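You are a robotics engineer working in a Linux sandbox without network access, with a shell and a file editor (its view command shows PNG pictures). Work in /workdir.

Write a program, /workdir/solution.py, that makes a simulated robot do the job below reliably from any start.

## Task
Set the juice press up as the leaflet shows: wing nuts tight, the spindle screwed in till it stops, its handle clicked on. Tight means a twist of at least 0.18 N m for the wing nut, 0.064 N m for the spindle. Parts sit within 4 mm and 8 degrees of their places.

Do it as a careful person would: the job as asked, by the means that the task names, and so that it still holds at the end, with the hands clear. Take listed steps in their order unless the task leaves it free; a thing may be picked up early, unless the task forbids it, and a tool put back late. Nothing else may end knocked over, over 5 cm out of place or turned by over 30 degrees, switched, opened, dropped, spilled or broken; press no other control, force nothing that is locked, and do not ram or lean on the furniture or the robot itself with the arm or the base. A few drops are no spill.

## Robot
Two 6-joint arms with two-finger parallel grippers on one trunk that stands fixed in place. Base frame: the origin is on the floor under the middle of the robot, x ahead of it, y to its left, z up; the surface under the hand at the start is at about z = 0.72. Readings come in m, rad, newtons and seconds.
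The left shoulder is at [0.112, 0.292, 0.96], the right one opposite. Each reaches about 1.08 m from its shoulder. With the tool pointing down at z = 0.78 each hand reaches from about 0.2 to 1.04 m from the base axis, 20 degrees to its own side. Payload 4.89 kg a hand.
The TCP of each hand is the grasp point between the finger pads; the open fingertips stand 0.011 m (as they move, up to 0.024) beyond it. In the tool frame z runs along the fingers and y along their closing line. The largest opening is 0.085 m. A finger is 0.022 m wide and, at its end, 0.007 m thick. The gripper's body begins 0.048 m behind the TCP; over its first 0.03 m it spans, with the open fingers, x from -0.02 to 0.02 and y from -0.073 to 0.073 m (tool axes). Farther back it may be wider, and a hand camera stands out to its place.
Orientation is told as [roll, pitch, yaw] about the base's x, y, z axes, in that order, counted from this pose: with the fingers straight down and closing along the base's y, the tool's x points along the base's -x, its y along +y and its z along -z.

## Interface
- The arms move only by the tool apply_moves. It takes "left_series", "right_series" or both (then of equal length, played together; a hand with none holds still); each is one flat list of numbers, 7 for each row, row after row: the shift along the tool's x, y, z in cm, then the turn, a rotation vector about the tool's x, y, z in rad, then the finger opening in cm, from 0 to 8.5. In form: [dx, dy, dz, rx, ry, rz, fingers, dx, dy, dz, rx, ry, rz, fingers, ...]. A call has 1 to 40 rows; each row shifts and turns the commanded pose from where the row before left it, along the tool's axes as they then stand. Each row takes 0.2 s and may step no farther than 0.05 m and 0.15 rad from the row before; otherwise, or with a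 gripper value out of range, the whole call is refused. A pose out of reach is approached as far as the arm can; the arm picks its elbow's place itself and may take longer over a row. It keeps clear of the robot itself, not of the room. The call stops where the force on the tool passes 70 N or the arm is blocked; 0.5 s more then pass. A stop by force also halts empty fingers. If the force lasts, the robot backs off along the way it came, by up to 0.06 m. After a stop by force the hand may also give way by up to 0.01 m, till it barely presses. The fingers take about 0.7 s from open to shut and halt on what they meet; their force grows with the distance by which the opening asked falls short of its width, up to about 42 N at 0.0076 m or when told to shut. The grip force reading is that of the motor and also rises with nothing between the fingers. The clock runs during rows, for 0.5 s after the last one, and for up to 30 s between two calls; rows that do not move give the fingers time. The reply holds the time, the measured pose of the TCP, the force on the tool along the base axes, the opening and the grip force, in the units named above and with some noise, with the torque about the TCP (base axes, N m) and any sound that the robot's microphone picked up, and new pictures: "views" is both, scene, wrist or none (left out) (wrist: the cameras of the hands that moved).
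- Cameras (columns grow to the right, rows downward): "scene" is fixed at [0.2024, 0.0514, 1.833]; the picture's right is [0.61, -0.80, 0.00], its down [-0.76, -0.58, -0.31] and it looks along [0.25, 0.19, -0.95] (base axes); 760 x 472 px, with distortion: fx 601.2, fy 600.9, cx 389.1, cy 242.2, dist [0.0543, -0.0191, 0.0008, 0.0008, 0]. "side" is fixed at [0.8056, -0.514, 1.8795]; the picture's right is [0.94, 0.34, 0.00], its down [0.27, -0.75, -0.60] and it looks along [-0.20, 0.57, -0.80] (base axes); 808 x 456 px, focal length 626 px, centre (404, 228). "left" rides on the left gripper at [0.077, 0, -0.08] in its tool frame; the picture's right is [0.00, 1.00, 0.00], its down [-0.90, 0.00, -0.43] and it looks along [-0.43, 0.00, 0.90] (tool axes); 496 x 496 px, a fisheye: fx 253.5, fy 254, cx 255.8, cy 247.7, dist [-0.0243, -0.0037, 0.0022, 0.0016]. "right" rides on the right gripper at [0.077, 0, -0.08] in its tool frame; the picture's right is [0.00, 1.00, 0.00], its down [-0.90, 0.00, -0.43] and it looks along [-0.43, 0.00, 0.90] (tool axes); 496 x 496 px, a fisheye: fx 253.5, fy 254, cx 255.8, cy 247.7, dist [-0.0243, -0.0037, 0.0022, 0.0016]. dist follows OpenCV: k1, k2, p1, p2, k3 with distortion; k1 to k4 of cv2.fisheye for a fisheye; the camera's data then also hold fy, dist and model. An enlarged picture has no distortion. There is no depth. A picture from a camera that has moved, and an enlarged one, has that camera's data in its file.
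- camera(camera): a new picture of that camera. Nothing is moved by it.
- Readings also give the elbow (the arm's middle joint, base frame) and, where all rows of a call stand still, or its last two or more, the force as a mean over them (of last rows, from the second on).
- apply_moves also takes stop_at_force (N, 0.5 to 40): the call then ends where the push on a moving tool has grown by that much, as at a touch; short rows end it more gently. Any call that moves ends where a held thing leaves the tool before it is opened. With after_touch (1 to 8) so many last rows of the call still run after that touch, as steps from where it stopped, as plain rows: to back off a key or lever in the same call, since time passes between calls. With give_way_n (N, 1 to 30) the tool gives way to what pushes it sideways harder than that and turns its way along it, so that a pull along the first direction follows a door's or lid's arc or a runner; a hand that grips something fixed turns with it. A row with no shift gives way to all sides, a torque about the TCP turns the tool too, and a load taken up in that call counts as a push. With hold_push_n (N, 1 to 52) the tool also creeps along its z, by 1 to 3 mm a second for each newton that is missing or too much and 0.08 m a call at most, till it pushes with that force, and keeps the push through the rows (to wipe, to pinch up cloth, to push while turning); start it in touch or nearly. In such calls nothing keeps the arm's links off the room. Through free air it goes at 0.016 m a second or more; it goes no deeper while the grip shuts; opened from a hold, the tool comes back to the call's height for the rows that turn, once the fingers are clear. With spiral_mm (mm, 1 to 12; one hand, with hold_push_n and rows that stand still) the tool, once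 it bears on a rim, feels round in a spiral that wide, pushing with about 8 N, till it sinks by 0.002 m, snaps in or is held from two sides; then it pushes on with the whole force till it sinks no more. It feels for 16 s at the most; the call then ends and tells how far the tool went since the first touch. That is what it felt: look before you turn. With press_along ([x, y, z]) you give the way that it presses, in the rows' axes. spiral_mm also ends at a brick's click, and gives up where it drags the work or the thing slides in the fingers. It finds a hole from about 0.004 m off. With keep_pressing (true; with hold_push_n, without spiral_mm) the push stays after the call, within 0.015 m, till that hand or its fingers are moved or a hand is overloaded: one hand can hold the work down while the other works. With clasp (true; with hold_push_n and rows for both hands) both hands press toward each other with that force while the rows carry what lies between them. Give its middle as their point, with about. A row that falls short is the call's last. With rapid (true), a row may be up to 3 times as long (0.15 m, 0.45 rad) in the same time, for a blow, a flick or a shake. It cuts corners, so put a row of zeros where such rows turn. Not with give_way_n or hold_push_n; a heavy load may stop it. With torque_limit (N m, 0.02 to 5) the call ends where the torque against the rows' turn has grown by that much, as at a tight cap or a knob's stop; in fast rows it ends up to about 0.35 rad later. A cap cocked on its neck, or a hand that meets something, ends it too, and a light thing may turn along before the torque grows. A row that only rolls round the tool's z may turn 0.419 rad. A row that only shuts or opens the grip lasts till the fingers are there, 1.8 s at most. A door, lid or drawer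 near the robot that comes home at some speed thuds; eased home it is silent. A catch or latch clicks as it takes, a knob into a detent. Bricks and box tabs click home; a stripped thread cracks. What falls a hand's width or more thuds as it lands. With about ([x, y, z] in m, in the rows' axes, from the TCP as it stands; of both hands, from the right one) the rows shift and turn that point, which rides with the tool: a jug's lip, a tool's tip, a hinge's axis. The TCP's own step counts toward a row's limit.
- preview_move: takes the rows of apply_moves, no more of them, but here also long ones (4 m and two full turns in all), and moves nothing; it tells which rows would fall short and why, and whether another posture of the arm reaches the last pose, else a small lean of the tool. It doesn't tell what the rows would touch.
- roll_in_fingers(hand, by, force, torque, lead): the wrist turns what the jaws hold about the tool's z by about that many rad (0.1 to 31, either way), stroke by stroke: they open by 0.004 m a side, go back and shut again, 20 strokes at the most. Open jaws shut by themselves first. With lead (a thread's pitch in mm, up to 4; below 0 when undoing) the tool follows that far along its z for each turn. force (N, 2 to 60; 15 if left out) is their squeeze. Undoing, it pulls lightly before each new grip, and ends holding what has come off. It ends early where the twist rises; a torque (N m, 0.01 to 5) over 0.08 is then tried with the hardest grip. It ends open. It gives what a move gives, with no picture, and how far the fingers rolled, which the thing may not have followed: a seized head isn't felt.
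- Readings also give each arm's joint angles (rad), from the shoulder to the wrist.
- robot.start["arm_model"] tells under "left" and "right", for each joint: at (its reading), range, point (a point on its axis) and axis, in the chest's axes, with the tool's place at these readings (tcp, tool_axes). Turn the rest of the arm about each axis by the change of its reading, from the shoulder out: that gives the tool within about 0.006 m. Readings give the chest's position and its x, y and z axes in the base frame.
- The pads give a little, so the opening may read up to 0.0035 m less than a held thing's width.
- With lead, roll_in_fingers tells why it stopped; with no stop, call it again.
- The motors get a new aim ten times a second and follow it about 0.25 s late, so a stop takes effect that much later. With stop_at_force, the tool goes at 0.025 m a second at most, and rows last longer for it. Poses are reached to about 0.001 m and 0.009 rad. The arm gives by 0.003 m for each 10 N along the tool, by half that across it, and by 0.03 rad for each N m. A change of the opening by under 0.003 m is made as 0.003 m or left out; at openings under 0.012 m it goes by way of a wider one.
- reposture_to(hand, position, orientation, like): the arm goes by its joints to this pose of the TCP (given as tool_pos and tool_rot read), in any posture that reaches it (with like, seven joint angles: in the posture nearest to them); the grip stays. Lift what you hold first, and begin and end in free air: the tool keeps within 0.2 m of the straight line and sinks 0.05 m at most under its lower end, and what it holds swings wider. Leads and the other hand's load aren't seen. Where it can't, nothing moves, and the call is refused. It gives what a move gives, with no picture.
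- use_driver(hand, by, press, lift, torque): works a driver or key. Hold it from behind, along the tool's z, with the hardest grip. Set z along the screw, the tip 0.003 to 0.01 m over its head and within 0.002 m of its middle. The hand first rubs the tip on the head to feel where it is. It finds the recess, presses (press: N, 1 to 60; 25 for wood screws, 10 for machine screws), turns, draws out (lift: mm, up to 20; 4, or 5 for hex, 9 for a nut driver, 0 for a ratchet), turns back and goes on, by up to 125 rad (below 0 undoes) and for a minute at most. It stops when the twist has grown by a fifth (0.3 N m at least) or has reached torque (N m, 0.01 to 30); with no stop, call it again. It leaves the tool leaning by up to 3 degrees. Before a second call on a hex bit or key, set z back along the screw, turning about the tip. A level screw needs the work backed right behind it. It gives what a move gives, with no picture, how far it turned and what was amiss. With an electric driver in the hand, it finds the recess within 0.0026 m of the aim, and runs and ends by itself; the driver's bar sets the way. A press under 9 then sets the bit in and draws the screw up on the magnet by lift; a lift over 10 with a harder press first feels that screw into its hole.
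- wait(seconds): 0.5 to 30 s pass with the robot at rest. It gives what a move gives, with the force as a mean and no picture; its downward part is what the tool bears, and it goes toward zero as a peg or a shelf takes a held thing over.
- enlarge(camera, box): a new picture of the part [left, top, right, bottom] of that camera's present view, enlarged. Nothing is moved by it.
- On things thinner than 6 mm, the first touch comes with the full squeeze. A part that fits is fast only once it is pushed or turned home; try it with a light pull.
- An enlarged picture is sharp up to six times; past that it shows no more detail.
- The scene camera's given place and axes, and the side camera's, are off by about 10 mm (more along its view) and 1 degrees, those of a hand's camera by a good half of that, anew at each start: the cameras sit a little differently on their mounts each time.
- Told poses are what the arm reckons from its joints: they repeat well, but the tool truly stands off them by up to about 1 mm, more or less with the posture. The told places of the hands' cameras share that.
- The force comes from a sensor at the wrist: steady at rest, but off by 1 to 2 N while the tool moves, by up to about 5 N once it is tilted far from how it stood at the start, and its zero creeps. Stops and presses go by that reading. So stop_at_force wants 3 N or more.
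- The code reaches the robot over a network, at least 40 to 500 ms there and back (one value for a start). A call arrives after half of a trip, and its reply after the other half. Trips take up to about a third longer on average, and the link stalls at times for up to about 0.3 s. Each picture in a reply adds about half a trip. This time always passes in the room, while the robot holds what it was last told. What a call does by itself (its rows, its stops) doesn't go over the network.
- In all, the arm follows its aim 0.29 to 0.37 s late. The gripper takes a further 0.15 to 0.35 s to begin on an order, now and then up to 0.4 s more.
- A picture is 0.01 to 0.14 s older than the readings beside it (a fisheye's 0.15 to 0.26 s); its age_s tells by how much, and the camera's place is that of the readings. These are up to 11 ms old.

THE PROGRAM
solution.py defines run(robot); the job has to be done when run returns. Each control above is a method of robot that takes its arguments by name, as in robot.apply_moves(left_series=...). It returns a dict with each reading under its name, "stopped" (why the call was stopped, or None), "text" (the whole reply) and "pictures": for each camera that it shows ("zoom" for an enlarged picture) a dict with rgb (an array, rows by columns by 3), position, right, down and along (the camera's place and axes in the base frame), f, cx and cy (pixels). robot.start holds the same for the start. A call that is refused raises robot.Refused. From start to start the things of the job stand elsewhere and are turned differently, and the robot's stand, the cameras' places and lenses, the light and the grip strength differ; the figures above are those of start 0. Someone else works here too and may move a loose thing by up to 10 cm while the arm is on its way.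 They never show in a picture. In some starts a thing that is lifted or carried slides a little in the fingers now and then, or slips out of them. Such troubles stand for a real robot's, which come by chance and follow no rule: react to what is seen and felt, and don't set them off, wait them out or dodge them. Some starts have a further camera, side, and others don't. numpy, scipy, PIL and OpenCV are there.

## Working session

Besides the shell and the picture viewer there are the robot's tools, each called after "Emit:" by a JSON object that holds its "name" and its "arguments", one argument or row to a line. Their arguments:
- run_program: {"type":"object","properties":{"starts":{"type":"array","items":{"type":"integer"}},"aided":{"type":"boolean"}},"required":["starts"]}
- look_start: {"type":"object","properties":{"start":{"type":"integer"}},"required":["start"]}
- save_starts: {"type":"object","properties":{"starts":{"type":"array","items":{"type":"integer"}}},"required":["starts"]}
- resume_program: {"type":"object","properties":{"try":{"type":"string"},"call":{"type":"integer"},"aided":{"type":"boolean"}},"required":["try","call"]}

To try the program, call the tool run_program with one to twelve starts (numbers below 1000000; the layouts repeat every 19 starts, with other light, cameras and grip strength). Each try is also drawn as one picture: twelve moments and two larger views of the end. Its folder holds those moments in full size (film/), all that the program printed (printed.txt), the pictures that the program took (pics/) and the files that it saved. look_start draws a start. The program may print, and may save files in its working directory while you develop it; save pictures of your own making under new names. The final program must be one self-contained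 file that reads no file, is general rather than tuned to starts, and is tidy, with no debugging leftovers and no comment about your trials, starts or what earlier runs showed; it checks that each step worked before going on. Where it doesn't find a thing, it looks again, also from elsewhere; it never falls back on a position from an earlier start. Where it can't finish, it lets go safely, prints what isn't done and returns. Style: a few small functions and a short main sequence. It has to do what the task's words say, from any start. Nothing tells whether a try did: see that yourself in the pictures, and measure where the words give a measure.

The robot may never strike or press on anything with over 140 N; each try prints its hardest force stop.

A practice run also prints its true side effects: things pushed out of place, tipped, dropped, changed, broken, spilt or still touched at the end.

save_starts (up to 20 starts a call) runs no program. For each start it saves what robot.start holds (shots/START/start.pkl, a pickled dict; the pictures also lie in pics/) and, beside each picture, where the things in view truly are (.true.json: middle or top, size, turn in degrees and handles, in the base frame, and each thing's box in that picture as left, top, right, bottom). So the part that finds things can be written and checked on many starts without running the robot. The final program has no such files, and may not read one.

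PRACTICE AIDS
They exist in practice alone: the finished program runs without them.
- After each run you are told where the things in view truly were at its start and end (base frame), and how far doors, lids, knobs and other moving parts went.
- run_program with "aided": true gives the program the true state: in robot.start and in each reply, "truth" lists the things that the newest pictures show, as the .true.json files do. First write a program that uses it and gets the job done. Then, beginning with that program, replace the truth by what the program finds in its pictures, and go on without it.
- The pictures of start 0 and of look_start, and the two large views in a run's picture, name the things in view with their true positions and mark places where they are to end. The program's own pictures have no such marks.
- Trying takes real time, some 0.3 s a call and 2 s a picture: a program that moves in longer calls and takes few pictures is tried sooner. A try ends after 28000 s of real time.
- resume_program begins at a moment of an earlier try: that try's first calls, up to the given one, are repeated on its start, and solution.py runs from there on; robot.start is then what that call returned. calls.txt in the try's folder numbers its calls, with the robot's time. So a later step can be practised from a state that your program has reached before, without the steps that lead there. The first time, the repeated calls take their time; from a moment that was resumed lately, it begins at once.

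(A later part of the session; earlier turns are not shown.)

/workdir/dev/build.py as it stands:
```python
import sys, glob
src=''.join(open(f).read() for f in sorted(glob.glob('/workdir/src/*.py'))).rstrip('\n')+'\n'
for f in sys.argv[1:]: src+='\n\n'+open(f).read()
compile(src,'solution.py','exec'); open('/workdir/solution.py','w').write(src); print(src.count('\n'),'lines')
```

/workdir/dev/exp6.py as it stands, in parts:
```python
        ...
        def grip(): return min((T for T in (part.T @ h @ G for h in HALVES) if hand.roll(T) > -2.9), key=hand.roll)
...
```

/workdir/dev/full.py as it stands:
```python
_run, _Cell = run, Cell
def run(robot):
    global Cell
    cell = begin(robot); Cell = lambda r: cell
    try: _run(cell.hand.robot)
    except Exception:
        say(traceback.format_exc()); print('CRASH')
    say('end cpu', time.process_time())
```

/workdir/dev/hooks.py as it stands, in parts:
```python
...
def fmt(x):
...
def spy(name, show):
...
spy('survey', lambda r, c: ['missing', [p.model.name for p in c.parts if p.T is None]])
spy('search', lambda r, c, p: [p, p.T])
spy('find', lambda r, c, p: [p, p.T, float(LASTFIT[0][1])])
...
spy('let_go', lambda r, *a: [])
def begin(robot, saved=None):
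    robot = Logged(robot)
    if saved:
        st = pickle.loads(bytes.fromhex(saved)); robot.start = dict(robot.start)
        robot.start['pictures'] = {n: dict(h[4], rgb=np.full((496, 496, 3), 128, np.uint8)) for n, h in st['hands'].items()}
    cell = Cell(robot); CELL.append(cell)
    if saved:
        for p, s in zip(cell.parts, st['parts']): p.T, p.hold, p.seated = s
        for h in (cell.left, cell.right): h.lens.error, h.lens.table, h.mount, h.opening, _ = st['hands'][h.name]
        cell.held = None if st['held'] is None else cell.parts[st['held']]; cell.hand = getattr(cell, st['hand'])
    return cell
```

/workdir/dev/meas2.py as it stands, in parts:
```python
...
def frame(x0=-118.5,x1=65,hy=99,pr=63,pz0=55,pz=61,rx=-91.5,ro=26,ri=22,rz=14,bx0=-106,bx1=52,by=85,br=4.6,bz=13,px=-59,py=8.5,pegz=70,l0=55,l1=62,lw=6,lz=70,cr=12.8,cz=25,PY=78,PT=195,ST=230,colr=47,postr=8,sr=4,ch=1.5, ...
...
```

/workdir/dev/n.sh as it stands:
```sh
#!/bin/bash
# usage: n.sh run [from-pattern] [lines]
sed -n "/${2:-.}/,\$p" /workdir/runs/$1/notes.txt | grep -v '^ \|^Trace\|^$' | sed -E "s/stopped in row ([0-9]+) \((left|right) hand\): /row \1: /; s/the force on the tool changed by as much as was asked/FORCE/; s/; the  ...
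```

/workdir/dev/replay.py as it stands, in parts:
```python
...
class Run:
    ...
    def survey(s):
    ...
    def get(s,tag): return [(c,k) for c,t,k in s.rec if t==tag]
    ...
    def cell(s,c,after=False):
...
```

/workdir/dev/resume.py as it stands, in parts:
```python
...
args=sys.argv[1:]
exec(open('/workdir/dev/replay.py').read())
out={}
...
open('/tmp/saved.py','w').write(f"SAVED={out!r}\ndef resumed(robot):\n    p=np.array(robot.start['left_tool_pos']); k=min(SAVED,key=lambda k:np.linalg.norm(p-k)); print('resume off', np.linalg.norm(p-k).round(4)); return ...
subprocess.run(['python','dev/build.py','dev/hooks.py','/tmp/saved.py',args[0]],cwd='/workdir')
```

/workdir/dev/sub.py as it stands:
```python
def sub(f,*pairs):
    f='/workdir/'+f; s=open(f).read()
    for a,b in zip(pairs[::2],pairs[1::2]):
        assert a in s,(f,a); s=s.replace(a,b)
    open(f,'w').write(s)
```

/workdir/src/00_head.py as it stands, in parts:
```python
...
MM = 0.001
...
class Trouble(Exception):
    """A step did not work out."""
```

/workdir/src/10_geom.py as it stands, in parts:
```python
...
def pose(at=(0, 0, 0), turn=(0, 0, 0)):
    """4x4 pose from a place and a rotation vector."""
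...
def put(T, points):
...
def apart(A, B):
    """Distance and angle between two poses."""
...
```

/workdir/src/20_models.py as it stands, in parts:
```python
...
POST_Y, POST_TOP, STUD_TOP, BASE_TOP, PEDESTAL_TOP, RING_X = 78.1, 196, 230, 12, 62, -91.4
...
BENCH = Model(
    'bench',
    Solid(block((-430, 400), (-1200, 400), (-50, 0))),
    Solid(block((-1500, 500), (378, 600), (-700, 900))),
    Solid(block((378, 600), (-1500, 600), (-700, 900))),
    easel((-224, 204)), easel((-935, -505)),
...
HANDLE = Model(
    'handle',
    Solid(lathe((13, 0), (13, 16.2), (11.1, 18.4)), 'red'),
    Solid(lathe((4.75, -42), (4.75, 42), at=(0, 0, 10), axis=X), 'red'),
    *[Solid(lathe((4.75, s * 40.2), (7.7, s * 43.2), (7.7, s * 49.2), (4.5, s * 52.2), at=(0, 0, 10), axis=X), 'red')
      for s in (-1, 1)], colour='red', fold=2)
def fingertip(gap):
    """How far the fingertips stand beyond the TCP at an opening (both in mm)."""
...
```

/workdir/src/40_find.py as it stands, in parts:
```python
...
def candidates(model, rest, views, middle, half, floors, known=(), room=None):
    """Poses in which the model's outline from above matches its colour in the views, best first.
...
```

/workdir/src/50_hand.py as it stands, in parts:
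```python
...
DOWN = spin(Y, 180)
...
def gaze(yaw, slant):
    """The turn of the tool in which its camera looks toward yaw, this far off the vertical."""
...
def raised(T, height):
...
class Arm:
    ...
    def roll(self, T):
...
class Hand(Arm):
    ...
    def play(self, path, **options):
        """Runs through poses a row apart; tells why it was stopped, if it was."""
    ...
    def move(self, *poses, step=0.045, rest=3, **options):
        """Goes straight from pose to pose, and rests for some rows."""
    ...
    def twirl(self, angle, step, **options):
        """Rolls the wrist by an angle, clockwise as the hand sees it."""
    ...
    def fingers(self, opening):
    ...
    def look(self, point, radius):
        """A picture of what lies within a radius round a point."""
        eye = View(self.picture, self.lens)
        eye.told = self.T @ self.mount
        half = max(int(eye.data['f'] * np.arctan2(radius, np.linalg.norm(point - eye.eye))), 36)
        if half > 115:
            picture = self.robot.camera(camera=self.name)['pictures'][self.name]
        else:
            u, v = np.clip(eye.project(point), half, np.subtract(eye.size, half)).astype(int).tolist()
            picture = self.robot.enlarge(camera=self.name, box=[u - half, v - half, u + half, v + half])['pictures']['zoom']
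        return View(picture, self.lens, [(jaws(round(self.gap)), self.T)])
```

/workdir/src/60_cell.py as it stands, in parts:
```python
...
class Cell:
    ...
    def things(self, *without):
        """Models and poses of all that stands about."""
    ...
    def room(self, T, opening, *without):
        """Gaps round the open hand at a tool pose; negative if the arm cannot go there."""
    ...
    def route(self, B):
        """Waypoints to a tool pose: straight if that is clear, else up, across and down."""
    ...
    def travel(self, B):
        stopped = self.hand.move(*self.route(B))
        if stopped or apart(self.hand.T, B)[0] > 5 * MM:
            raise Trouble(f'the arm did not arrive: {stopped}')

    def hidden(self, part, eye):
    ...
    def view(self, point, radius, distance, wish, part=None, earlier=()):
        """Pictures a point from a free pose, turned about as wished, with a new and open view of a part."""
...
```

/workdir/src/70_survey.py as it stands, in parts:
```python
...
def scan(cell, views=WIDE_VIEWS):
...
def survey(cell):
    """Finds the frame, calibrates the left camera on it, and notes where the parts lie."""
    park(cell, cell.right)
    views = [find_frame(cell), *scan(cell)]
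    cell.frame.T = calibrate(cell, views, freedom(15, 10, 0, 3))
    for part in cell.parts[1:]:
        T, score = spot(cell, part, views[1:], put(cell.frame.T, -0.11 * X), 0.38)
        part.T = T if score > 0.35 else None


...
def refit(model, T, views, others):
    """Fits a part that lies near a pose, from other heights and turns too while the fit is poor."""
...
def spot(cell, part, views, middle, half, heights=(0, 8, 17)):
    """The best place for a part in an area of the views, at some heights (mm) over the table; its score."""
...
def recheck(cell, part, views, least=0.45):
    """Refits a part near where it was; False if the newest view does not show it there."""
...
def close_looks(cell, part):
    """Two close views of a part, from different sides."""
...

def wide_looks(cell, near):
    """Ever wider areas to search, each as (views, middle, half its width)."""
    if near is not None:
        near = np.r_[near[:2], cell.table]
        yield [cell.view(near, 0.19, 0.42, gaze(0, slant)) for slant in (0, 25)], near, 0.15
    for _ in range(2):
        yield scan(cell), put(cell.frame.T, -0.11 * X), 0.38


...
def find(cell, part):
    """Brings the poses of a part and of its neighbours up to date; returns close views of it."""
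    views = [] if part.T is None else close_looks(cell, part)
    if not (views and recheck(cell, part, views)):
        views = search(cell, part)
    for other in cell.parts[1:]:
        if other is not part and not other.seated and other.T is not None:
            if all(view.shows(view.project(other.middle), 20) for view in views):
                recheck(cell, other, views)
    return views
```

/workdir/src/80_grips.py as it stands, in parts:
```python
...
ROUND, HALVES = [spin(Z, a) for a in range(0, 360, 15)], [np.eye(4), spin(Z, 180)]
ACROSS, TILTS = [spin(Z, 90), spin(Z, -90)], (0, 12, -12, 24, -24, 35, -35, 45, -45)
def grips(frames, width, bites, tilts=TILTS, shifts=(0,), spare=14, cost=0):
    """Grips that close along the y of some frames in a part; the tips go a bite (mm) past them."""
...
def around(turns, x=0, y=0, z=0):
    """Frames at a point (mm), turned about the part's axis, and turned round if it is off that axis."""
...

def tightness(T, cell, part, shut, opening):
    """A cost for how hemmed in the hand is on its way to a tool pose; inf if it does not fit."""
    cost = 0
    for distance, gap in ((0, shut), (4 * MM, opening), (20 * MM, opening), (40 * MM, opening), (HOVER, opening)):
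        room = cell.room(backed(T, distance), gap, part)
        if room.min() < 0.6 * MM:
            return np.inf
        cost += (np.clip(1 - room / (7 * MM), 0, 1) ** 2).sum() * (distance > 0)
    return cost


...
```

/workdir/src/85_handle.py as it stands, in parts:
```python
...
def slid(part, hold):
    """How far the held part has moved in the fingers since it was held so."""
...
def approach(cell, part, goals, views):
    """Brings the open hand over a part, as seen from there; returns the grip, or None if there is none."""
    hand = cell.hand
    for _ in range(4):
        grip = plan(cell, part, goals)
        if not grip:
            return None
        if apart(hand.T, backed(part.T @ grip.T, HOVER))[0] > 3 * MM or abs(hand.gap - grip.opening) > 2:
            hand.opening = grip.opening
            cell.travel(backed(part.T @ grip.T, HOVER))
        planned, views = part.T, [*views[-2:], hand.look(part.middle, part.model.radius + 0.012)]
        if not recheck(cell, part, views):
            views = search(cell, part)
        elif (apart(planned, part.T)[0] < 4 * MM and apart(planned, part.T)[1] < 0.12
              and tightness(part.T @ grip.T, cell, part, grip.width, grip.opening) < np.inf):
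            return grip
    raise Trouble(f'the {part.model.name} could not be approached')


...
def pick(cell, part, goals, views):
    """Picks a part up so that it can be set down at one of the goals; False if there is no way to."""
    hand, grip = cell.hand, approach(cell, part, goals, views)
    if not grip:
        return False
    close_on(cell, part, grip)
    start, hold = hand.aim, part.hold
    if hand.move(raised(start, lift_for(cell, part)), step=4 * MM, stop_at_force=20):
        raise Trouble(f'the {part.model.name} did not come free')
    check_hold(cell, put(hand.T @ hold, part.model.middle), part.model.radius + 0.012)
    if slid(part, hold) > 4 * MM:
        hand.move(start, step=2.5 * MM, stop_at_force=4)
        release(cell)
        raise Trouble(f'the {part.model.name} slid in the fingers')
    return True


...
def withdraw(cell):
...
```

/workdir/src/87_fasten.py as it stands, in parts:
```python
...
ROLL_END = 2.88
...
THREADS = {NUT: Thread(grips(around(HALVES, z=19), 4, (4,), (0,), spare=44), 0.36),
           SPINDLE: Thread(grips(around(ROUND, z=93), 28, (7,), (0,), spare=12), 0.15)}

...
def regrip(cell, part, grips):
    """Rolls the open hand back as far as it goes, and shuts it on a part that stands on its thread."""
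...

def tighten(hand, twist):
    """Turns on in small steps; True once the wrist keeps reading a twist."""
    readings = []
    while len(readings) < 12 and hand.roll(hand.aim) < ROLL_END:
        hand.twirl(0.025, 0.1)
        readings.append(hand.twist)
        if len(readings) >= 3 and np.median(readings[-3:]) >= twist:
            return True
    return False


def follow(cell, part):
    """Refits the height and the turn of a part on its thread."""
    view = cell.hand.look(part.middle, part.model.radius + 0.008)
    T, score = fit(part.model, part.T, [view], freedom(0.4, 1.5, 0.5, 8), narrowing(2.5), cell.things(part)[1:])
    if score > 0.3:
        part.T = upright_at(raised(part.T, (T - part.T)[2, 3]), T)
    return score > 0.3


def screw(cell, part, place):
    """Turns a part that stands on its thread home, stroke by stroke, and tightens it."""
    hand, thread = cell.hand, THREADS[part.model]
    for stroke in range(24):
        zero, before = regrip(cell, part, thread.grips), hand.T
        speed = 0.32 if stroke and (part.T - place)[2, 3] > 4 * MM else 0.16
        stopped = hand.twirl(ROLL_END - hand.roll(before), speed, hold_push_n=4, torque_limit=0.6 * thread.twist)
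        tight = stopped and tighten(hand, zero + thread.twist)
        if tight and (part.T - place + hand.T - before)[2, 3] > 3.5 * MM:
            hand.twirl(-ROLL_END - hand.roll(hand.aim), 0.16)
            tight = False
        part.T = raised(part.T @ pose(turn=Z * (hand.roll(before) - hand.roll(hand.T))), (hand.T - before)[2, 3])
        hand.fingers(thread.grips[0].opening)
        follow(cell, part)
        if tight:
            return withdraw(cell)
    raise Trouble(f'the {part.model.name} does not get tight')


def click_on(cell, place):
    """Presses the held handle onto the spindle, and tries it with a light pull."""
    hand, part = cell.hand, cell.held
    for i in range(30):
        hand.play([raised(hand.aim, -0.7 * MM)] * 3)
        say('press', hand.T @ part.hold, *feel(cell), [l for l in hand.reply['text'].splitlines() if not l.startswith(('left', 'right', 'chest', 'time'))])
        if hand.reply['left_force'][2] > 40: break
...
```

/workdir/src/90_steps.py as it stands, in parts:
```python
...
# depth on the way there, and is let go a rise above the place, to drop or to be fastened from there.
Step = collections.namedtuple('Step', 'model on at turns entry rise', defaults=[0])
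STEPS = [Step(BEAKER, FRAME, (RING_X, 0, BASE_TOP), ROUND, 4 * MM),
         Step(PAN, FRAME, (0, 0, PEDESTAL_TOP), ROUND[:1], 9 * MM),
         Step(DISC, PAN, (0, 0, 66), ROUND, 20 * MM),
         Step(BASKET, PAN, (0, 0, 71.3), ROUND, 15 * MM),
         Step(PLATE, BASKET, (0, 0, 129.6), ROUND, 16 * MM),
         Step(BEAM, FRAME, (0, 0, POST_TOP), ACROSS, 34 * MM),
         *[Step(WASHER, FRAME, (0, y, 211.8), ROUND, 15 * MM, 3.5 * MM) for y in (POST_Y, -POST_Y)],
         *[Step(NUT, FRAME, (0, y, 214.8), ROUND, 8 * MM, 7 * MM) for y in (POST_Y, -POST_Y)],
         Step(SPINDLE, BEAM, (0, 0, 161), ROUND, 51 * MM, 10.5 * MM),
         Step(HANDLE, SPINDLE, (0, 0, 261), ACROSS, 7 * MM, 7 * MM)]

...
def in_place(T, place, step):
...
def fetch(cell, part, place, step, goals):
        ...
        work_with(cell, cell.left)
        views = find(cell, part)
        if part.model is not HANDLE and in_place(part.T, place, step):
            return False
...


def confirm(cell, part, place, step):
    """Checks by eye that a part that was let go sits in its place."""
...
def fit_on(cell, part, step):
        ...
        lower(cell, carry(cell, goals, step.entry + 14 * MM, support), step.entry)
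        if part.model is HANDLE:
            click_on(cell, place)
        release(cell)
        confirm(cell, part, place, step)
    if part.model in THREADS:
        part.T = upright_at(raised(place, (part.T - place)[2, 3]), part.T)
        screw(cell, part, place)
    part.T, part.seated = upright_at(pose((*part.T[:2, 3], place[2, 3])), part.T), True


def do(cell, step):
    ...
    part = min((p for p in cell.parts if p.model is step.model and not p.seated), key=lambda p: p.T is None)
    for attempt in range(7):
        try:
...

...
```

```bash
cd /workdir && export OMP_NUM_THREADS=1 OPENBLAS_NUM_THREADS=1
python - <<'EOF'
exec(open('/workdir/dev/sub.py').read())
sub('src/50_hand.py',"if half > 115:","if half > 135:")
sub('src/60_cell.py','''        stopped = self.hand.move(*self.route(B))
''','''        stopped = self.hand.move(*self.route(B))
        if not stopped and 3 * MM < apart(self.hand.T, B)[0] < 0.03:
            stopped = self.hand.move(B)
''')
sub('src/85_handle.py',"[*views[-2:], hand.look(","[*views[:2], hand.look(",
"and tightness(part.T @ grip.T, cell, part, grip.width, grip.opening) < np.inf):","and tightness(part.T @ grip.T, cell, part, grip.width, grip.opening, -0.2 * MM) < np.inf):",
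"slid(part, hold) > 4 * MM","slid(part, hold) > 5 * MM")
sub('src/80_grips.py',"def tightness(T, cell, part, shut, opening):","def tightness(T, cell, part, shut, opening, least=0.6 * MM):","if room.min() < 0.6 * MM:","if room.min() < least:")
s=open('/workdir/src/87_fasten.py').read()
a,b=s.index('def tighten('),s.index('def follow(')
s=s[:a]+'''def tighten(hand, twist):
    """Turns on in small steps; True once the wrist keeps reading a twist."""
    for _ in range(16):
        if hand.roll(hand.aim) > ROLL_END:
            break
        hand.twirl(0.03, 0.1)
        for _ in range(3 if hand.twist >= twist else 0):
            hand.play([hand.aim])
            if hand.twist >= 0.9 * twist:
                return True
    return False


'''+s[b:s.index('def click_on(')]+'''def withstands_pull(cell, part):
    """Tries whether a part is fast, with a light pull."""
    hand = cell.hand
    regrip(cell, part, HUB_GRIPS)
    start = hand.aim
    fast = hand.move(raised(start, 4 * MM), step=0.5 * MM, stop_at_force=4)
    hand.move(start, step=MM, stop_at_force=10)
    hand.fingers(HUB_GRIPS[0].opening)
    withdraw(cell)
    return bool(fast)


def click_on(cell, part, place):
    """Presses the handle home with the shut fingertips."""
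    hand, top = cell.hand, pose(2 * part.model.middle + fingertip(0) * MM * Z)
    T = min((part.T @ top @ turn @ DOWN for turn in ROUND), key=lambda T: apart(T, hand.aim)[1])
    cell.travel(raised(T, 0.02))
    hand.fingers(0)
    hand.move(raised(T, -0.022), step=1.2 * MM, stop_at_force=32)
    clicked = any(sound in hand.reply.get('heard', '') for sound in ('snap', 'click'))
    withdraw(cell)
    if not (clicked or withstands_pull(cell, part)):
        raise Trouble('the handle did not click on')
'''
s=s.replace("spare=12), 0.15)}","spare=12), 0.2)}\nHUB_GRIPS = grips(around(HALVES, z=9), 26, (5,), (0,))").replace("torque_limit=0.6 * thread.twist","torque_limit=0.5 * thread.twist")
open('/workdir/src/87_fasten.py','w').write(s)
sub('src/90_steps.py',"Step = collections.namedtuple('Step', 'model on at turns entry rise', defaults=[0])","Step = collections.namedtuple('Step', 'model on at turns entry rise fasten', defaults=[0, None])",
"8 * MM, 7 * MM) for","8 * MM, 7 * MM, screw) for","(0, 0, 161), ROUND, 51 * MM, 10.5 * MM)","(0, 0, 162.5), ROUND, 51 * MM, 9 * MM, screw)",
"(0, 0, 261), ACROSS, 7 * MM, 7 * MM)","(0, 0, 264.3), ACROSS, 10 * MM, 2.2 * MM, click_on)",
"if part.model is not HANDLE and in_place(","if in_place(",
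'''        if part.model is HANDLE:
            click_on(cell, place)
''','',
'''    if part.model in THREADS:
''','''    if step.fasten:
''',"        screw(cell, part, place)\n","        step.fasten(cell, part, place)\n        confirm(cell, part, place, step._replace(rise=0))\n","range(7)","range(9)")
sub('dev/hooks.py',"def begin(","spy('click_on', lambda r, c, *a: [])\nspy('withstands_pull', lambda r, c, *a: [r])\nSTEPS[-1] = STEPS[-1]._replace(fasten=click_on)\ndef begin(")
EOF
python dev/build.py dev/hooks.py dev/full.py; cat > /tmp/t.py <<'EOF'
exec(open('/workdir/dev/replay.py').read())
for d in ('017_start1','017_start3','009_start4','017_start12'):
    R=Run(d); e=[c for c,t,k in R.rec if t=='survey'][0]; cell=R.cell(e,True); views=R.survey()
    for part in cell.parts:
        if part.T is None:
            others=cell.things(part)[1:]; room=functools.partial(BENCH.distance, cell.frame.T)
            print(d,part.model.name,'known',[R.fmt(p.T) for p in cell.parts if p.model is part.model])
            for rest in part.model.rests:
                for T in candidates(part.model,rest,views,put(cell.frame.T,-0.11*X),0.38,cell.table+np.array([0,8,17])*MM,others,room):
                    T2,s=refit(part.model,T,views,others); print('   ',R.fmt(T),R.fmt(T2),round(s,2))
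EOF
python /tmp/t.py
```

```text
1614 lines
017_start1 wing nut known ['<-270.9,-123.3,10.4 l93.0 y52>', 'None']
    <-269.5,-336.0,0.0 l0.0 y144> <-268.4,-339.8,0.6 l1.7 y110> 0.24
    <-270.3,-121.8,8.5 l90.0 y48> <-271.0,-123.2,9.9 l91.5 y52> 0
    <-256.3,-333.6,8.5 l90.0 y-60> <-259.6,-337.4,6.1 l86.9 y-86> 0.28
    <285.4,361.7,8.5 l90.0 y12> <286.4,360.6,8.6 l89.9 y12> 0.08
    <198.6,208.7,16.5 l90.0 y132> <199.3,206.7,16.3 l89.9 y135> 0.08
017_start3 wing nut known ['<133.1,-49.8,8.4 l92.1 y-93>', 'None']
    <197.8,-277.5,-0.0 l0.0 y-0> <200.8,-279.1,1.7 l3.2 y32> 0.24
    <125.2,-53.4,-0.0 l0.0 y48> <129.1,-49.7,0.5 l15.8 y49> 0
    <191.6,-271.8,8.5 l90.0 y36> <199.1,-271.5,8.8 l88.5 y15> 0.34
    <132.8,-50.3,8.5 l90.0 y-96> <133.1,-49.5,8.8 l93.4 y-92> 0
    <179.0,-268.1,25.5 l90.0 y-168> <179.7,-271.1,22.5 l86.4 y-171> 0.1
    <270.4,253.5,8.5 l90.0 y-12> <271.4,252.1,8.7 l90.2 y-11> 0
017_start3 washer known ['<-130.0,-244.6,18.5 l4.4 y0>', 'None']
    <-66.9,-358.4,0.0 l0.0 y-0> <-66.1,-362.1,-4.6 l4.2 y-0> 0.16
    <-15.1,-358.5,0.0 l0.0 y-0> <-14.0,-357.6,-2.4 l11.0 y-0> 0.17
    <-174.5,-156.7,0.0 l0.0 y-0> <-171.8,-157.2,3.5 l0.8 y0> 0.1
    <122.1,-358.6,-0.0 l0.0 y-0> <121.2,-353.2,-0.4 l6.7 y-0> 0.11
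009_start4 washer known ['<-133.3,-244.6,22.3 l4.3 y-0>', 'None']
    <-13.6,-358.5,-0.0 l0.0 y-0> <-13.3,-356.7,0.3 l3.0 y0> 0.21
    <-65.4,-359.8,-0.0 l0.0 y-0> <-65.4,-351.5,5.0 l2.0 y-0> 0.2
    <116.6,-358.5,-0.0 l0.0 y-0> <114.7,-356.8,-2.0 l5.1 y-0> 0.16
    <-301.9,-174.9,17.0 l0.0 y-0> <-301.6,-172.7,17.0 l0.2 y0> 0.14
```

```bash
cd /workdir && export OMP_NUM_THREADS=1 OPENBLAS_NUM_THREADS=1 && python - <<'EOF'
exec(open('/workdir/dev/sub.py').read())
s=open('/workdir/src/70_survey.py').read()
a,b=s.index('def wide_looks('),s.index("    for other in cell.parts[1:]:\n        if other is not part and not other.seated")
s=s[:a]+'''def verified(cell, part, T):
    """Close views of a part if it does lie near a pose; else None, and its pose is forgotten."""
    part.T = T
    if T is not None:
        views = close_looks(cell, part)
        if recheck(cell, part, views):
            return views
    part.T = None


def wide_looks(cell, last):
    """Areas to search, as (views, middle, half the width): round a last pose, the table, then it bit by bit."""
    def area(middle):
        return [cell.view(middle, 0.19, 0.4, gaze(yaw, slant)) for yaw, slant in ((0, 0), (40, 25))], middle, 0.15

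    if last is not None:
        yield area(np.r_[last[:2, 3], cell.table])
    yield scan(cell), put(cell.frame.T, -0.11 * X), 0.38
    for x, y in itertools.product((-0.3, -0.07, 0.16), (-0.25, 0, 0.25)):
        yield area(put(cell.frame.T, np.array([x, y, 0])))


def search(cell, part, last):
    """Looks for a part on the table and on the press, first where it was last; returns close views of it."""
    top = max([cell.table + 0.075, *[p.T[2, 3] + 2 * p.model.middle[2] for p in cell.parts if p.seated]])
    on_press = np.arange(BASE_TOP, (top - cell.table) / MM + 10, 12.5)
    for views, middle, half in wide_looks(cell, last):
        finds = [spot(cell, part, views, middle, half)]
        if np.linalg.norm((middle - cell.frame.middle)[:2]) < 0.2:
            finds.append(spot(cell, part, views, cell.frame.middle, 0.11, on_press))
        for T, _ in sorted(finds, key=lambda found: -found[1]):
            if close := verified(cell, part, T):
                return close
    raise Trouble(f'the {part.model.name} was not found')


def find(cell, part):
    """Brings the poses of a part and of its neighbours up to date; returns close views of it."""
    last = part.T
    views = verified(cell, part, last) or search(cell, part, last)
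'''+s[b:]
open('/workdir/src/70_survey.py','w').write(s)
sub('src/70_survey.py','''        T, score = spot(cell, part, views[1:], put(cell.frame.T, -0.11 * X), 0.38)
        part.T = T if score > 0.35 else None
''','''        part.T, score = spot(cell, part, views[1:], put(cell.frame.T, -0.11 * X), 0.38)
        if score < 0.38:
            verified(cell, part, part.T)
''')
sub('src/85_handle.py',"views = search(cell, part)","views = find(cell, part)")
sub('dev/hooks.py',"spy('search', lambda r, c, p: [p, p.T])","spy('search', lambda r, c, p, l: [p, p.T])")
EOF
python dev/build.py dev/hooks.py dev/full.py; cat > dev/sum.sh <<'EOF'
#!/bin/bash
# usage: sum.sh RUNNUMBER : troubles and odd things per start
for d in /workdir/runs/$1_start*; do echo "== $(basename $d) $(grep -c 'do DONE' $d/notes.txt) done, $(tail -1 $d/notes.txt)"; 
grep -h "TROUBLE\|missing \['\|search \|put_aside\|heard: [^s]\|spiral\|withstands\|Traceback\|tighten False" $d/notes.txt | sed -E "s/stopped in row ([0-9]+) \((left|right) hand\): /row \1: /; s/; the commanded pose [a-z' ,]*//; s/apply_moves //; s/'//g; s/, /,/g; s/ +/ /g; s/ F \[.*//" | cut -c1-${W:-130} | head -${2:-12}; done
EOF
chmod +x dev/sum.sh
```

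```text
1625 lines
```

Emit:
{"name": "run_program", "arguments": {
  "starts": [21,22,23,24,25,27,29,30]
}}

```text
start 21: the program ran to its end; ended at 1252 s after 628 calls; force stops 0; side effects: none; picture: runs/019_start21/film.png
truly, at the start (base frame, m): juice beaker middle [0.422, 0.52, 0.741], turned 93.0 degrees; juice pan middle [0.734, 0.385, 0.732], turned -97.0 degrees; drain disc middle [0.44, 0.033, 0.725], turned 154.0 degrees; press basket middle [0.401, 0.276, 0.757], turned 131.0 degrees; pressing plate middle [0.743, 0.502, 0.736], turned -89.0 degrees; cross beam middle [0.485, -0.033, 0.742], turned 121.0 degrees; washer middle [0.526, 0.04, 0.738], turned -89.0 degrees; washer middle [0.527, -0.025, 0.738], turned -89.0 degrees; wing nut middle [0.735, -0.09, 0.736], turned -103.0 degrees; wing nut middle [0.54, 0.188, 0.729], turned 163.0 degrees; spindle middle [0.618, -0.083, 0.784], turned -89.0 degrees; press handle middle [0.681, 0.062, 0.737], turned 39.0 degrees; parts board middle [0.649, -0.018, 0.74], turned -89.0 degrees; cone sieve middle [0.62, -0.214, 0.76], turned 89.0 degrees; mill seal middle [0.71, -0.19, 0.76], turned -13.0 degrees; auger middle [0.54, -0.264, 0.76], turned -96.0 degrees
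truly, at the end (base frame, m): juice beaker middle [0.585, 0.212, 0.753], turned -13.0 degrees; juice pan middle [0.66, 0.213, 0.794], turned -90.0 degrees; drain disc middle [0.675, 0.212, 0.791], turned 82.0 degrees; press basket middle [0.676, 0.213, 0.828], turned 151.0 degrees; pressing plate middle [0.675, 0.213, 0.865], turned -11.0 degrees; cross beam middle [0.675, 0.213, 0.928], turned 90.0 degrees; washer middle [0.675, 0.134, 0.932], turned -178.0 degrees; washer middle [0.675, 0.29, 0.932], turned 2.0 degrees; wing nut middle [0.675, 0.29, 0.944], turned -179.0 degrees; wing nut middle [0.675, 0.134, 0.944], turned 47.0 degrees; spindle middle [0.675, 0.213, 0.939], turned 60.0 degrees; press handle middle [0.675, 0.213, 0.993], turned -90.0 degrees
drain disc, attempt 1: the fingers met something beside the drain disc
basket, attempt 1: the arm did not arrive: stopped in row 6 (left hand): the held thing left the tool; the commanded pose is now the measured one
basket, attempt 2: the basket is not in the hand
wing nut, attempt 1: the fingers missed the wing nut
wing nut, attempt 2: the fingers missed the wing nut
The juice press is set up.

start 22: the program ran to its end; ended at 1656 s after 714 calls; force stops 0; side effects: none; picture: runs/019_start22/film.png
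truly, at the start (base frame, m): juice beaker middle [0.491, 0.372, 0.741], turned -82.0 degrees; juice pan middle [0.718, 0.438, 0.732], turned 83.0 degrees; drain disc middle [0.401, -0.04, 0.725], turned -136.0 degrees; press basket middle [0.382, 0.423, 0.757], turned 160.0 degrees; pressing plate middle [0.541, 0.52, 0.736], turned -94.0 degrees; cross beam middle [0.498, 0.076, 0.747], turned -10.0 degrees; washer middle [0.545, 0.082, 0.739], turned -90.0 degrees; washer middle [0.545, 0.017, 0.738], turned -90.0 degrees; wing nut middle [0.877, -0.019, 0.728], turned 22.0 degrees; wing nut middle [0.797, 0.213, 0.728], turned -93.0 degrees; spindle middle [0.635, -0.043, 0.784], turned -90.0 degrees; press handle middle [0.453, 0.21, 0.729], turned 90.0 degrees; parts board middle [0.668, 0.022, 0.74], turned -90.0 degrees; cone sieve middle [0.62, -0.164, 0.76], turned 89.0 degrees; auger middle [0.54, -0.214, 0.76], turned -96.0 degrees
truly, at the end (base frame, m): juice beaker middle [0.583, 0.263, 0.753], turned -154.0 degrees; juice pan middle [0.662, 0.262, 0.794], turned -90.0 degrees; drain disc middle [0.676, 0.262, 0.791], turned 150.0 degrees; press basket middle [0.677, 0.262, 0.828], turned -111.0 degrees; pressing plate middle [0.676, 0.261, 0.865], turned -125.0 degrees; cross beam middle [0.674, 0.262, 0.928], turned -90.0 degrees; washer middle [0.675, 0.183, 0.932], turned 167.0 degrees; washer middle [0.675, 0.34, 0.932], turned 14.0 degrees; wing nut middle [0.675, 0.184, 0.944], turned -88.0 degrees; wing nut middle [0.675, 0.34, 0.944], turned 78.0 degrees; spindle middle [0.674, 0.262, 0.939], turned 0.0 degrees; press handle middle [0.674, 0.262, 0.993], turned -91.0 degrees
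wing nut, attempt 1: the wing nut cannot be picked up
The juice press is set up.

start 23: the program ran to its end; ended at 1065 s after 520 calls; force stops 0; side effects: none; picture: runs/019_start23/film.png
truly, at the start (base frame, m): juice beaker middle [0.809, 0.399, 0.741], turned -1.0 degrees; juice pan middle [0.789, 0.528, 0.732], turned -47.0 degrees; drain disc middle [0.513, 0.125, 0.725], turned 12.0 degrees; press basket middle [0.636, 0.421, 0.757], turned -89.0 degrees; pressing plate middle [0.499, 0.414, 0.736], turned 92.0 degrees; cross beam middle [0.572, 0.059, 0.746], turned 89.0 degrees; washer middle [0.592, 0.082, 0.739], turned -91.0 degrees; washer middle [0.593, 0.017, 0.74], turned -90.0 degrees; wing nut middle [0.418, 0.07, 0.728], turned 166.0 degrees; wing nut middle [0.649, 0.023, 0.736], turned 125.0 degrees; spindle middle [0.685, -0.043, 0.784], turned -90.0 degrees; press handle middle [0.807, 0.198, 0.734], turned 165.0 degrees; auger middle [0.59, -0.214, 0.76], turned -96.0 degrees; cone sieve middle [0.67, -0.164, 0.76], turned 89.0 degrees
truly, at the end (base frame, m): juice beaker middle [0.633, 0.262, 0.753], turned -74.0 degrees; juice pan middle [0.711, 0.262, 0.794], turned -89.0 degrees; drain disc middle [0.725, 0.261, 0.791], turned 131.0 degrees; press basket middle [0.726, 0.261, 0.828], turned -89.0 degrees; pressing plate middle [0.725, 0.261, 0.865], turned 153.0 degrees; cross beam middle [0.724, 0.263, 0.928], turned -90.0 degrees; washer middle [0.725, 0.184, 0.932], turned -163.0 degrees; washer middle [0.724, 0.34, 0.932], turned -164.0 degrees; wing nut middle [0.725, 0.34, 0.944], turned 138.0 degrees; wing nut middle [0.725, 0.184, 0.944], turned 48.0 degrees; spindle middle [0.724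, 0.263, 0.939], turned 54.0 degrees; press handle middle [0.724, 0.263, 0.993], turned 90.0 degrees
The juice press is set up.

start 24: the program ran to its end; ended at 2514 s after 1113 calls; force stops 0; side effects: none; picture: runs/019_start24/film.png
truly, at the start (base frame, m): juice beaker middle [0.366, 0.485, 0.741], turned 83.0 degrees; juice pan middle [0.689, 0.469, 0.732], turned -86.0 degrees; drain disc middle [0.315, 0.133, 0.725], turned -165.0 degrees; press basket middle [0.408, 0.282, 0.757], turned -172.0 degrees; pressing plate middle [0.664, 0.592, 0.736], turned 169.0 degrees; cross beam middle [0.754, 0.188, 0.738], turned 86.0 degrees; washer middle [0.495, 0.082, 0.738], turned -90.0 degrees; washer middle [0.495, 0.017, 0.738], turned -90.0 degrees; wing nut middle [0.432, -0.048, 0.728], turned 177.0 degrees; wing nut middle [0.679, 0.141, 0.728], turned -149.0 degrees; spindle middle [0.585, -0.043, 0.784], turned -90.0 degrees; press handle middle [0.595, 0.048, 0.737], turned -120.0 degrees; parts board middle [0.618, 0.022, 0.74], turned -90.0 degrees; cone sieve middle [0.57, -0.164, 0.76], turned 89.0 degrees
truly, at the end (base frame, m): juice beaker middle [0.534, 0.262, 0.753], turned 8.0 degrees; juice pan middle [0.612, 0.262, 0.794], turned -91.0 degrees; drain disc middle [0.626, 0.262, 0.791], turned 120.0 degrees; press basket middle [0.626, 0.261, 0.828], turned 104.0 degrees; pressing plate middle [0.625, 0.261, 0.865], turned -130.0 degrees; cross beam middle [0.624, 0.261, 0.928], turned 90.0 degrees; washer middle [0.625, 0.183, 0.932], turned -179.0 degrees; washer middle [0.626, 0.34, 0.932], turned -162.0 degrees; wing nut middle [0.625, 0.34, 0.944], turned 61.0 degrees; wing nut middle [0.679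, 0.141, 0.728], turned -149.0 degrees; spindle middle [0.585, -0.043, 0.784], turned -90.0 degrees; press handle middle [0.595, 0.048, 0.737], turned -120.0 degrees
pan, attempt 1: the pan slid in the fingers
pan, attempt 2: the pan slid in the fingers
pan, attempt 3: the pan slid in the fingers
pan, attempt 4: the pan slid in the fingers
pan, attempt 5: the pan did not go down into its place
pan, attempt 6: the pan did not go down into its place
pan, attempt 7: the pan slid in the fingers
pan, attempt 8: the pan slid in the fingers
drain disc, attempt 1: there is no room to set the drain disc down
drain disc, attempt 2: there is no room to set the drain disc down
drain disc, attempt 3: there is no room to set the drain disc down
drain disc, attempt 4: there is no room to set the drain disc down
wing nut, attempt 1: the fingers missed the wing nut
wing nut, attempt 1: the wing nut could not be approached
wing nut, attempt 2: the wing nut could not be approached
wing nut, attempt 3: the wing nut could not be approached
wing nut, attempt 4: the wing nut could not be approached
wing nut, attempt 5: the wing nut could not be approached
wing nut, attempt 6: the wing nut could not be approached
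wing nut, attempt 7: the wing nut could not be approached
wing nut, attempt 8: the wing nut could not be approached
wing nut, attempt 9: the wing nut could not be approached
Stopped: the wing nut could not be fitted. Not fitted: wing nut, spindle, handle

start 25: the program ran to its end; ended at 610 s after 234 calls; force stops 0; side effects: none; picture: runs/019_start25/film.png
truly, at the start (base frame, m): juice beaker middle [0.486, 0.348, 0.741], turned -63.0 degrees; juice pan middle [0.819, 0.389, 0.732], turned -94.0 degrees; drain disc middle [0.73, 0.022, 0.733], turned -90.0 degrees; press basket middle [0.611, 0.496, 0.757], turned -53.0 degrees; pressing plate middle [0.97, 0.516, 0.736], turned -102.0 degrees; cross beam middle [0.719, 0.012, 0.752], turned -144.0 degrees; washer middle [0.645, 0.032, 0.738], turned -90.0 degrees; washer middle [0.645, -0.033, 0.739], turned -91.0 degrees; wing nut middle [0.929, -0.053, 0.728], turned -5.0 degrees; wing nut middle [0.916, -0.107, 0.736], turned 51.0 degrees; spindle middle [0.735, -0.093, 0.784], turned -90.0 degrees; press handle middle [0.535, 0.15, 0.729], turned 152.0 degrees
truly, at the end (base frame, m): juice beaker middle [0.683, 0.212, 0.753], turned -135.0 degrees; juice pan middle [0.762, 0.213, 0.794], turned -90.0 degrees; drain disc middle [0.775, 0.212, 0.791], turned 150.0 degrees; press basket middle [0.775, 0.213, 0.828], turned 11.0 degrees; pressing plate middle [0.774, 0.213, 0.865], turned -178.0 degrees; cross beam middle [0.776, 0.212, 0.928], turned -90.0 degrees; washer middle [0.645, 0.032, 0.738], turned -90.0 degrees; washer middle [0.645, -0.033, 0.738], turned -91.0 degrees; wing nut middle [0.929, -0.053, 0.728], turned -5.0 degrees; wing nut middle [0.916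, -0.107, 0.736], turned 51.0 degrees; spindle middle [0.735, -0.093, 0.784], turned -90.0 degrees; press handle middle [0.535, 0.15, 0.729], turned 152.0 degrees
drain disc, attempt 1: there is no room to set the drain disc down
washer, attempt 1: the washer cannot be reached
washer, attempt 2: the washer cannot be reached
washer, attempt 3: the washer cannot be reached
washer, attempt 4: the washer cannot be reached
washer, attempt 5: the washer cannot be reached
washer, attempt 6: the washer cannot be reached
washer, attempt 7: the washer cannot be reached
washer, attempt 8: the washer cannot be reached
washer, attempt 9: the washer cannot be reached
Stopped: the washer could not be fitted. Not fitted: washer, washer, wing nut, wing nut, spindle, handle

start 27: the program ran to its end; ended at 1155 s after 542 calls; force stops 0; side effects: none; picture: runs/019_start27/film.png
truly, at the start (base frame, m): juice beaker middle [0.446, 0.442, 0.741], turned 20.0 degrees; juice pan middle [0.788, 0.416, 0.732], turned -86.0 degrees; drain disc middle [0.491, -0.033, 0.725], turned 178.0 degrees; press basket middle [0.504, 0.265, 0.757], turned -48.0 degrees; pressing plate middle [0.58, 0.399, 0.736], turned -148.0 degrees; cross beam middle [0.84, -0.028, 0.751], turned -90.0 degrees; washer middle [0.595, 0.032, 0.738], turned -90.0 degrees; washer middle [0.595, -0.033, 0.738], turned -90.0 degrees; wing nut middle [0.791, -0.041, 0.736], turned 49.0 degrees; wing nut middle [0.553, 0.027, 0.728], turned -101.0 degrees; spindle middle [0.685, -0.093, 0.784], turned -90.0 degrees; press handle middle [0.725, 0.067, 0.737], turned 28.0 degrees; cone sieve middle [0.67, -0.214, 0.76], turned 89.0 degrees; auger middle [0.59, -0.264, 0.76], turned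 -96.0 degrees; parts board middle [0.718, -0.028, 0.74], turned -90.0 degrees; mill seal middle [0.76, -0.19, 0.76], turned -13.0 degrees
truly, at the end (base frame, m): juice beaker middle [0.634, 0.212, 0.753], turned -61.0 degrees; juice pan middle [0.711, 0.212, 0.794], turned -90.0 degrees; drain disc middle [0.725, 0.211, 0.791], turned -137.0 degrees; press basket middle [0.726, 0.211, 0.828], turned -48.0 degrees; pressing plate middle [0.726, 0.211, 0.865], turned -88.0 degrees; cross beam middle [0.726, 0.212, 0.928], turned 90.0 degrees; washer middle [0.724, 0.29, 0.932], turned 0.0 degrees; washer middle [0.725, 0.134, 0.932], turned 180.0 degrees; wing nut middle [0.725, 0.29, 0.944], turned 61.0 degrees; wing nut middle [0.725, 0.134, 0.944], turned -57.0 degrees; spindle middle [0.726, 0.212, 0.939], turned -32.0 degrees; press handle middle [0.726, 0.212, 0.993], turned -90.0 degrees
The juice press is set up.

start 29: the program ran to its end; ended at 1422 s after 696 calls; force stops 0; side effects: none; picture: runs/019_start29/film.png
truly, at the start (base frame, m): juice beaker middle [0.616, 0.48, 0.741], turned -100.0 degrees; juice pan middle [0.927, 0.421, 0.732], turned -108.0 degrees; drain disc middle [0.651, -0.127, 0.725], turned -6.0 degrees; press basket middle [0.671, 0.263, 0.757], turned 148.0 degrees; pressing plate middle [0.782, 0.447, 0.736], turned 86.0 degrees; cross beam middle [0.959, 0.089, 0.743], turned 83.0 degrees; washer middle [0.745, 0.032, 0.738], turned -90.0 degrees; washer middle [0.745, -0.033, 0.738], turned -90.0 degrees; wing nut middle [0.605, 0.081, 0.728], turned 163.0 degrees; wing nut middle [0.889, -0.005, 0.736], turned -162.0 degrees; spindle middle [0.835, -0.093, 0.784], turned -90.0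 degrees; press handle middle [0.869, 0.074, 0.737], turned -47.0 degrees
truly, at the end (base frame, m): juice beaker middle [0.784, 0.212, 0.753], turned 131.0 degrees; juice pan middle [0.86, 0.211, 0.794], turned -89.0 degrees; drain disc middle [0.875, 0.212, 0.791], turned -69.0 degrees; press basket middle [0.876, 0.212, 0.828], turned 135.0 degrees; pressing plate middle [0.876, 0.212, 0.865], turned 74.0 degrees; cross beam middle [0.875, 0.212, 0.928], turned -90.0 degrees; washer middle [0.875, 0.134, 0.932], turned -180.0 degrees; washer middle [0.875, 0.29, 0.932], turned 1.0 degrees; wing nut middle [0.875, 0.29, 0.944], turned 62.0 degrees; wing nut middle [0.875, 0.134, 0.944], turned 46.0 degrees; spindle middle [0.875, 0.212, 0.939], turned 153.0 degrees; press handle middle [0.875, 0.212, 0.993], turned -90.0 degrees
basket, attempt 1: the basket did not go down into its place
basket, attempt 2: the basket did not go down into its place
pressing plate, attempt 1: the arm did not arrive: stopped in row 11 (left hand): the held thing left the tool; the commanded pose is now the measured one
pressing plate, attempt 2: the pressing plate is not in the hand
wing nut, attempt 1: the fingers missed the wing nut
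handle, attempt 1: the handle is no longer there
The juice press is set up.

start 30: the program ran to its end; ended at 1056 s after 516 calls; force stops 0; side effects: none; picture: runs/019_start30/film.png
truly, at the start (base frame, m): juice beaker middle [0.434, 0.277, 0.741], turned 124.0 degrees; juice pan middle [0.68, 0.388, 0.732], turned -93.0 degrees; drain disc middle [0.668, 0.044, 0.733], turned 175.0 degrees; press basket middle [0.532, 0.389, 0.757], turned -59.0 degrees; pressing plate middle [0.75, 0.518, 0.736], turned -117.0 degrees; cross beam middle [0.831, -0.069, 0.747], turned -2.0 degrees; washer middle [0.532, 0.037, 0.738], turned -91.0 degrees; washer middle [0.531, -0.028, 0.738], turned -91.0 degrees; wing nut middle [0.795, -0.117, 0.736], turned -57.0 degrees; wing nut middle [0.399, 0.148, 0.728], turned -115.0 degrees; spindle middle [0.62, -0.089, 0.784], turned -91.0 degrees; press handle middle [0.766, 0.225, 0.734], turned 40.0 degrees
truly, at the end (base frame, m): juice beaker middle [0.584, 0.212, 0.753], turned 39.0 degrees; juice pan middle [0.661, 0.212, 0.794], turned -90.0 degrees; drain disc middle [0.676, 0.211, 0.791], turned -95.0 degrees; press basket middle [0.677, 0.212, 0.828], turned -58.0 degrees; pressing plate middle [0.676, 0.212, 0.865], turned -55.0 degrees; cross beam middle [0.676, 0.212, 0.928], turned -90.0 degrees; washer middle [0.674, 0.134, 0.932], turned 179.0 degrees; washer middle [0.675, 0.29, 0.932], turned -166.0 degrees; wing nut middle [0.675, 0.29, 0.944], turned -103.0 degrees; wing nut middle [0.675, 0.134, 0.944], turned -75.0 degrees; spindle middle [0.676, 0.212, 0.939], turned -16.0 degrees; press handle middle [0.676, 0.212, 0.993], turned -90.0 degrees
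The juice press is set up.
```

```bash
cd /workdir; cp solution.py dev/best_019.py; W=150 dev/n.sh 019_start24 'DONE beaker' 44 | sed -E 's/ F \[.*//; s/ +/ /g'
```

```text
[52 114s] do DONE beaker
[56 122s] find pan <79.7,207.2,-0.7 l0.0 y4> 0.701
[58 128s] approach Grip(w4 c0.0 tilt0) <79.6,207.2,-0.5 l0.0 y4> 0.522 lean 0
[63 141s] close_on gap 4.0
[65 143s] hold <77.5,209.6,19.9 l0.4 y1> moved [-2.2,2.7,-0.8] [0.1,-0.2,2.9] 0.681 gap 4.0
[68 152s] release gap 12.1
[68 152s] fit_on TROUBLE the pan slid in the fingers
[74 161s] find pan <80.1,210.3,1.6 l0.0 y1> 0.563
[76 166s] approach Grip(w4 c0.0 tilt0) <79.6,210.1,1.2 l0.0 y1> 0.487 lean 0
[81 178s] close_on gap 4.0
[83 180s] hold <77.9,212.1,21.0 l0.9 y-2> moved [-1.1,2.2,0.0] [0.6,-0.5,3.2] 0.694 gap 4.0
[86 189s] release gap 12.1
[86 189s] fit_on TROUBLE the pan slid in the fingers
[92 200s] find pan <78.8,211.9,2.1 l0.0 y-1> 0.43
[94 206s] approach Grip(w4 c0.0 tilt0) <78.3,211.9,1.1 l0.0 y-1> 0.518 lean 0
[99 218s] close_on gap 4.0
[101 221s] hold <76.2,214.0,21.0 l0.9 y-4> moved [-1.1,2.9,0.1] [0.6,-0.5,2.4] 0.691 gap 4.0
[104 229s] release gap 12.1
[104 229s] fit_on TROUBLE the pan slid in the fingers
[110 239s] find pan <78.8,215.2,1.7 l0.0 y-3> 0.543
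[112 244s] approach Grip(w4 c0.0 tilt0) <78.7,215.1,1.8 l0.0 y-3> 0.509 lean 0
[117 256s] close_on gap 4.0
[119 259s] hold <76.8,216.3,21.3 l1.0 y-6> moved [-0.8,1.9,0.3] [0.8,-0.6,3.4] 0.693 gap 4.0
[122 268s] release gap 12.1
[122 268s] fit_on TROUBLE the pan slid in the fingers
[128 277s] find pan <80.0,217.4,1.8 l0.0 y-6> 0.449
[130 282s] approach Grip(w4 c0.0 tilt0) <79.8,217.3,1.8 l0.0 y-5> 0.49 lean 0
[135 295s] close_on gap 4.0
[137 297s] hold <77.7,219.0,21.1 l1.0 y-4> moved [-1.5,3.4,0.3] [0.7,-0.5,-0.9] 0.666 gap 4.0
[139 303s] hold <0.8,0.0,84.4 l0.3 y-0> moved [0.2,-0.1,0.1] [-0.0,0.2,0.4] 0.661 gap 4.0
[139 303s] carry <-1.5,-2.0,62.0 l0.0 y-0> 0.507 lean 1
[142 314s] ! {hold_push_n: 8,spiral_mm: 4} row 3: it sank and bears again,or is held from two sides[]
[143 316s] lower TROUBLE the pan did not go down into its place
[145 319s] hold <-2.2,-0.3,101.0 l0.1 y0> moved [-0.2,0.0,0.1] [-0.1,-0.1,-0.1] 0.661 gap 4.0
[147 321s] hold <-0.1,0.3,85.3 l0.2 y-0> moved [-0.0,0.2,0.0] [0.1,-0.0,-0.0] 0.668 gap 4.0
[147 321s] carry <-1.6,-1.8,62.0 l0.0 y-0> 0.506 lean 1
[149 326s] ! {stop_at_force: 8} row 9: FORCE[]
[150 333s] ! {hold_push_n: 8,spiral_mm: 4} row 3: it sank and bears again,or is held from two sides[]
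[151 334s] lower TROUBLE the pan did not go down into its place
[153 338s] hold <-2.5,-0.4,101.3 l0.3 y1> moved [-0.0,0.1,-0.0] [-0.2,-0.0,0.0] 0.658 gap 4.0
[155 345s] hold <-130.5,239.1,20.7 l0.5 y-64> moved [0.6,-0.2,0.1] [0.3,-0.2,4.4] 0.687 gap 4.0
[157 347s] hold <-129.7,240.1,21.0 l0.3 y-60> moved [-0.4,-0.2,0.1] [0.1,-0.1,0.1] 0.686 gap 4.0
[157 347s] carry <-130.0,240.0,1.0 l0.0 y-60> 0.686 lean 1
[159 351s] lower <-129.4,240.1,1.9 l0.1 y-60> gap 4.0
```

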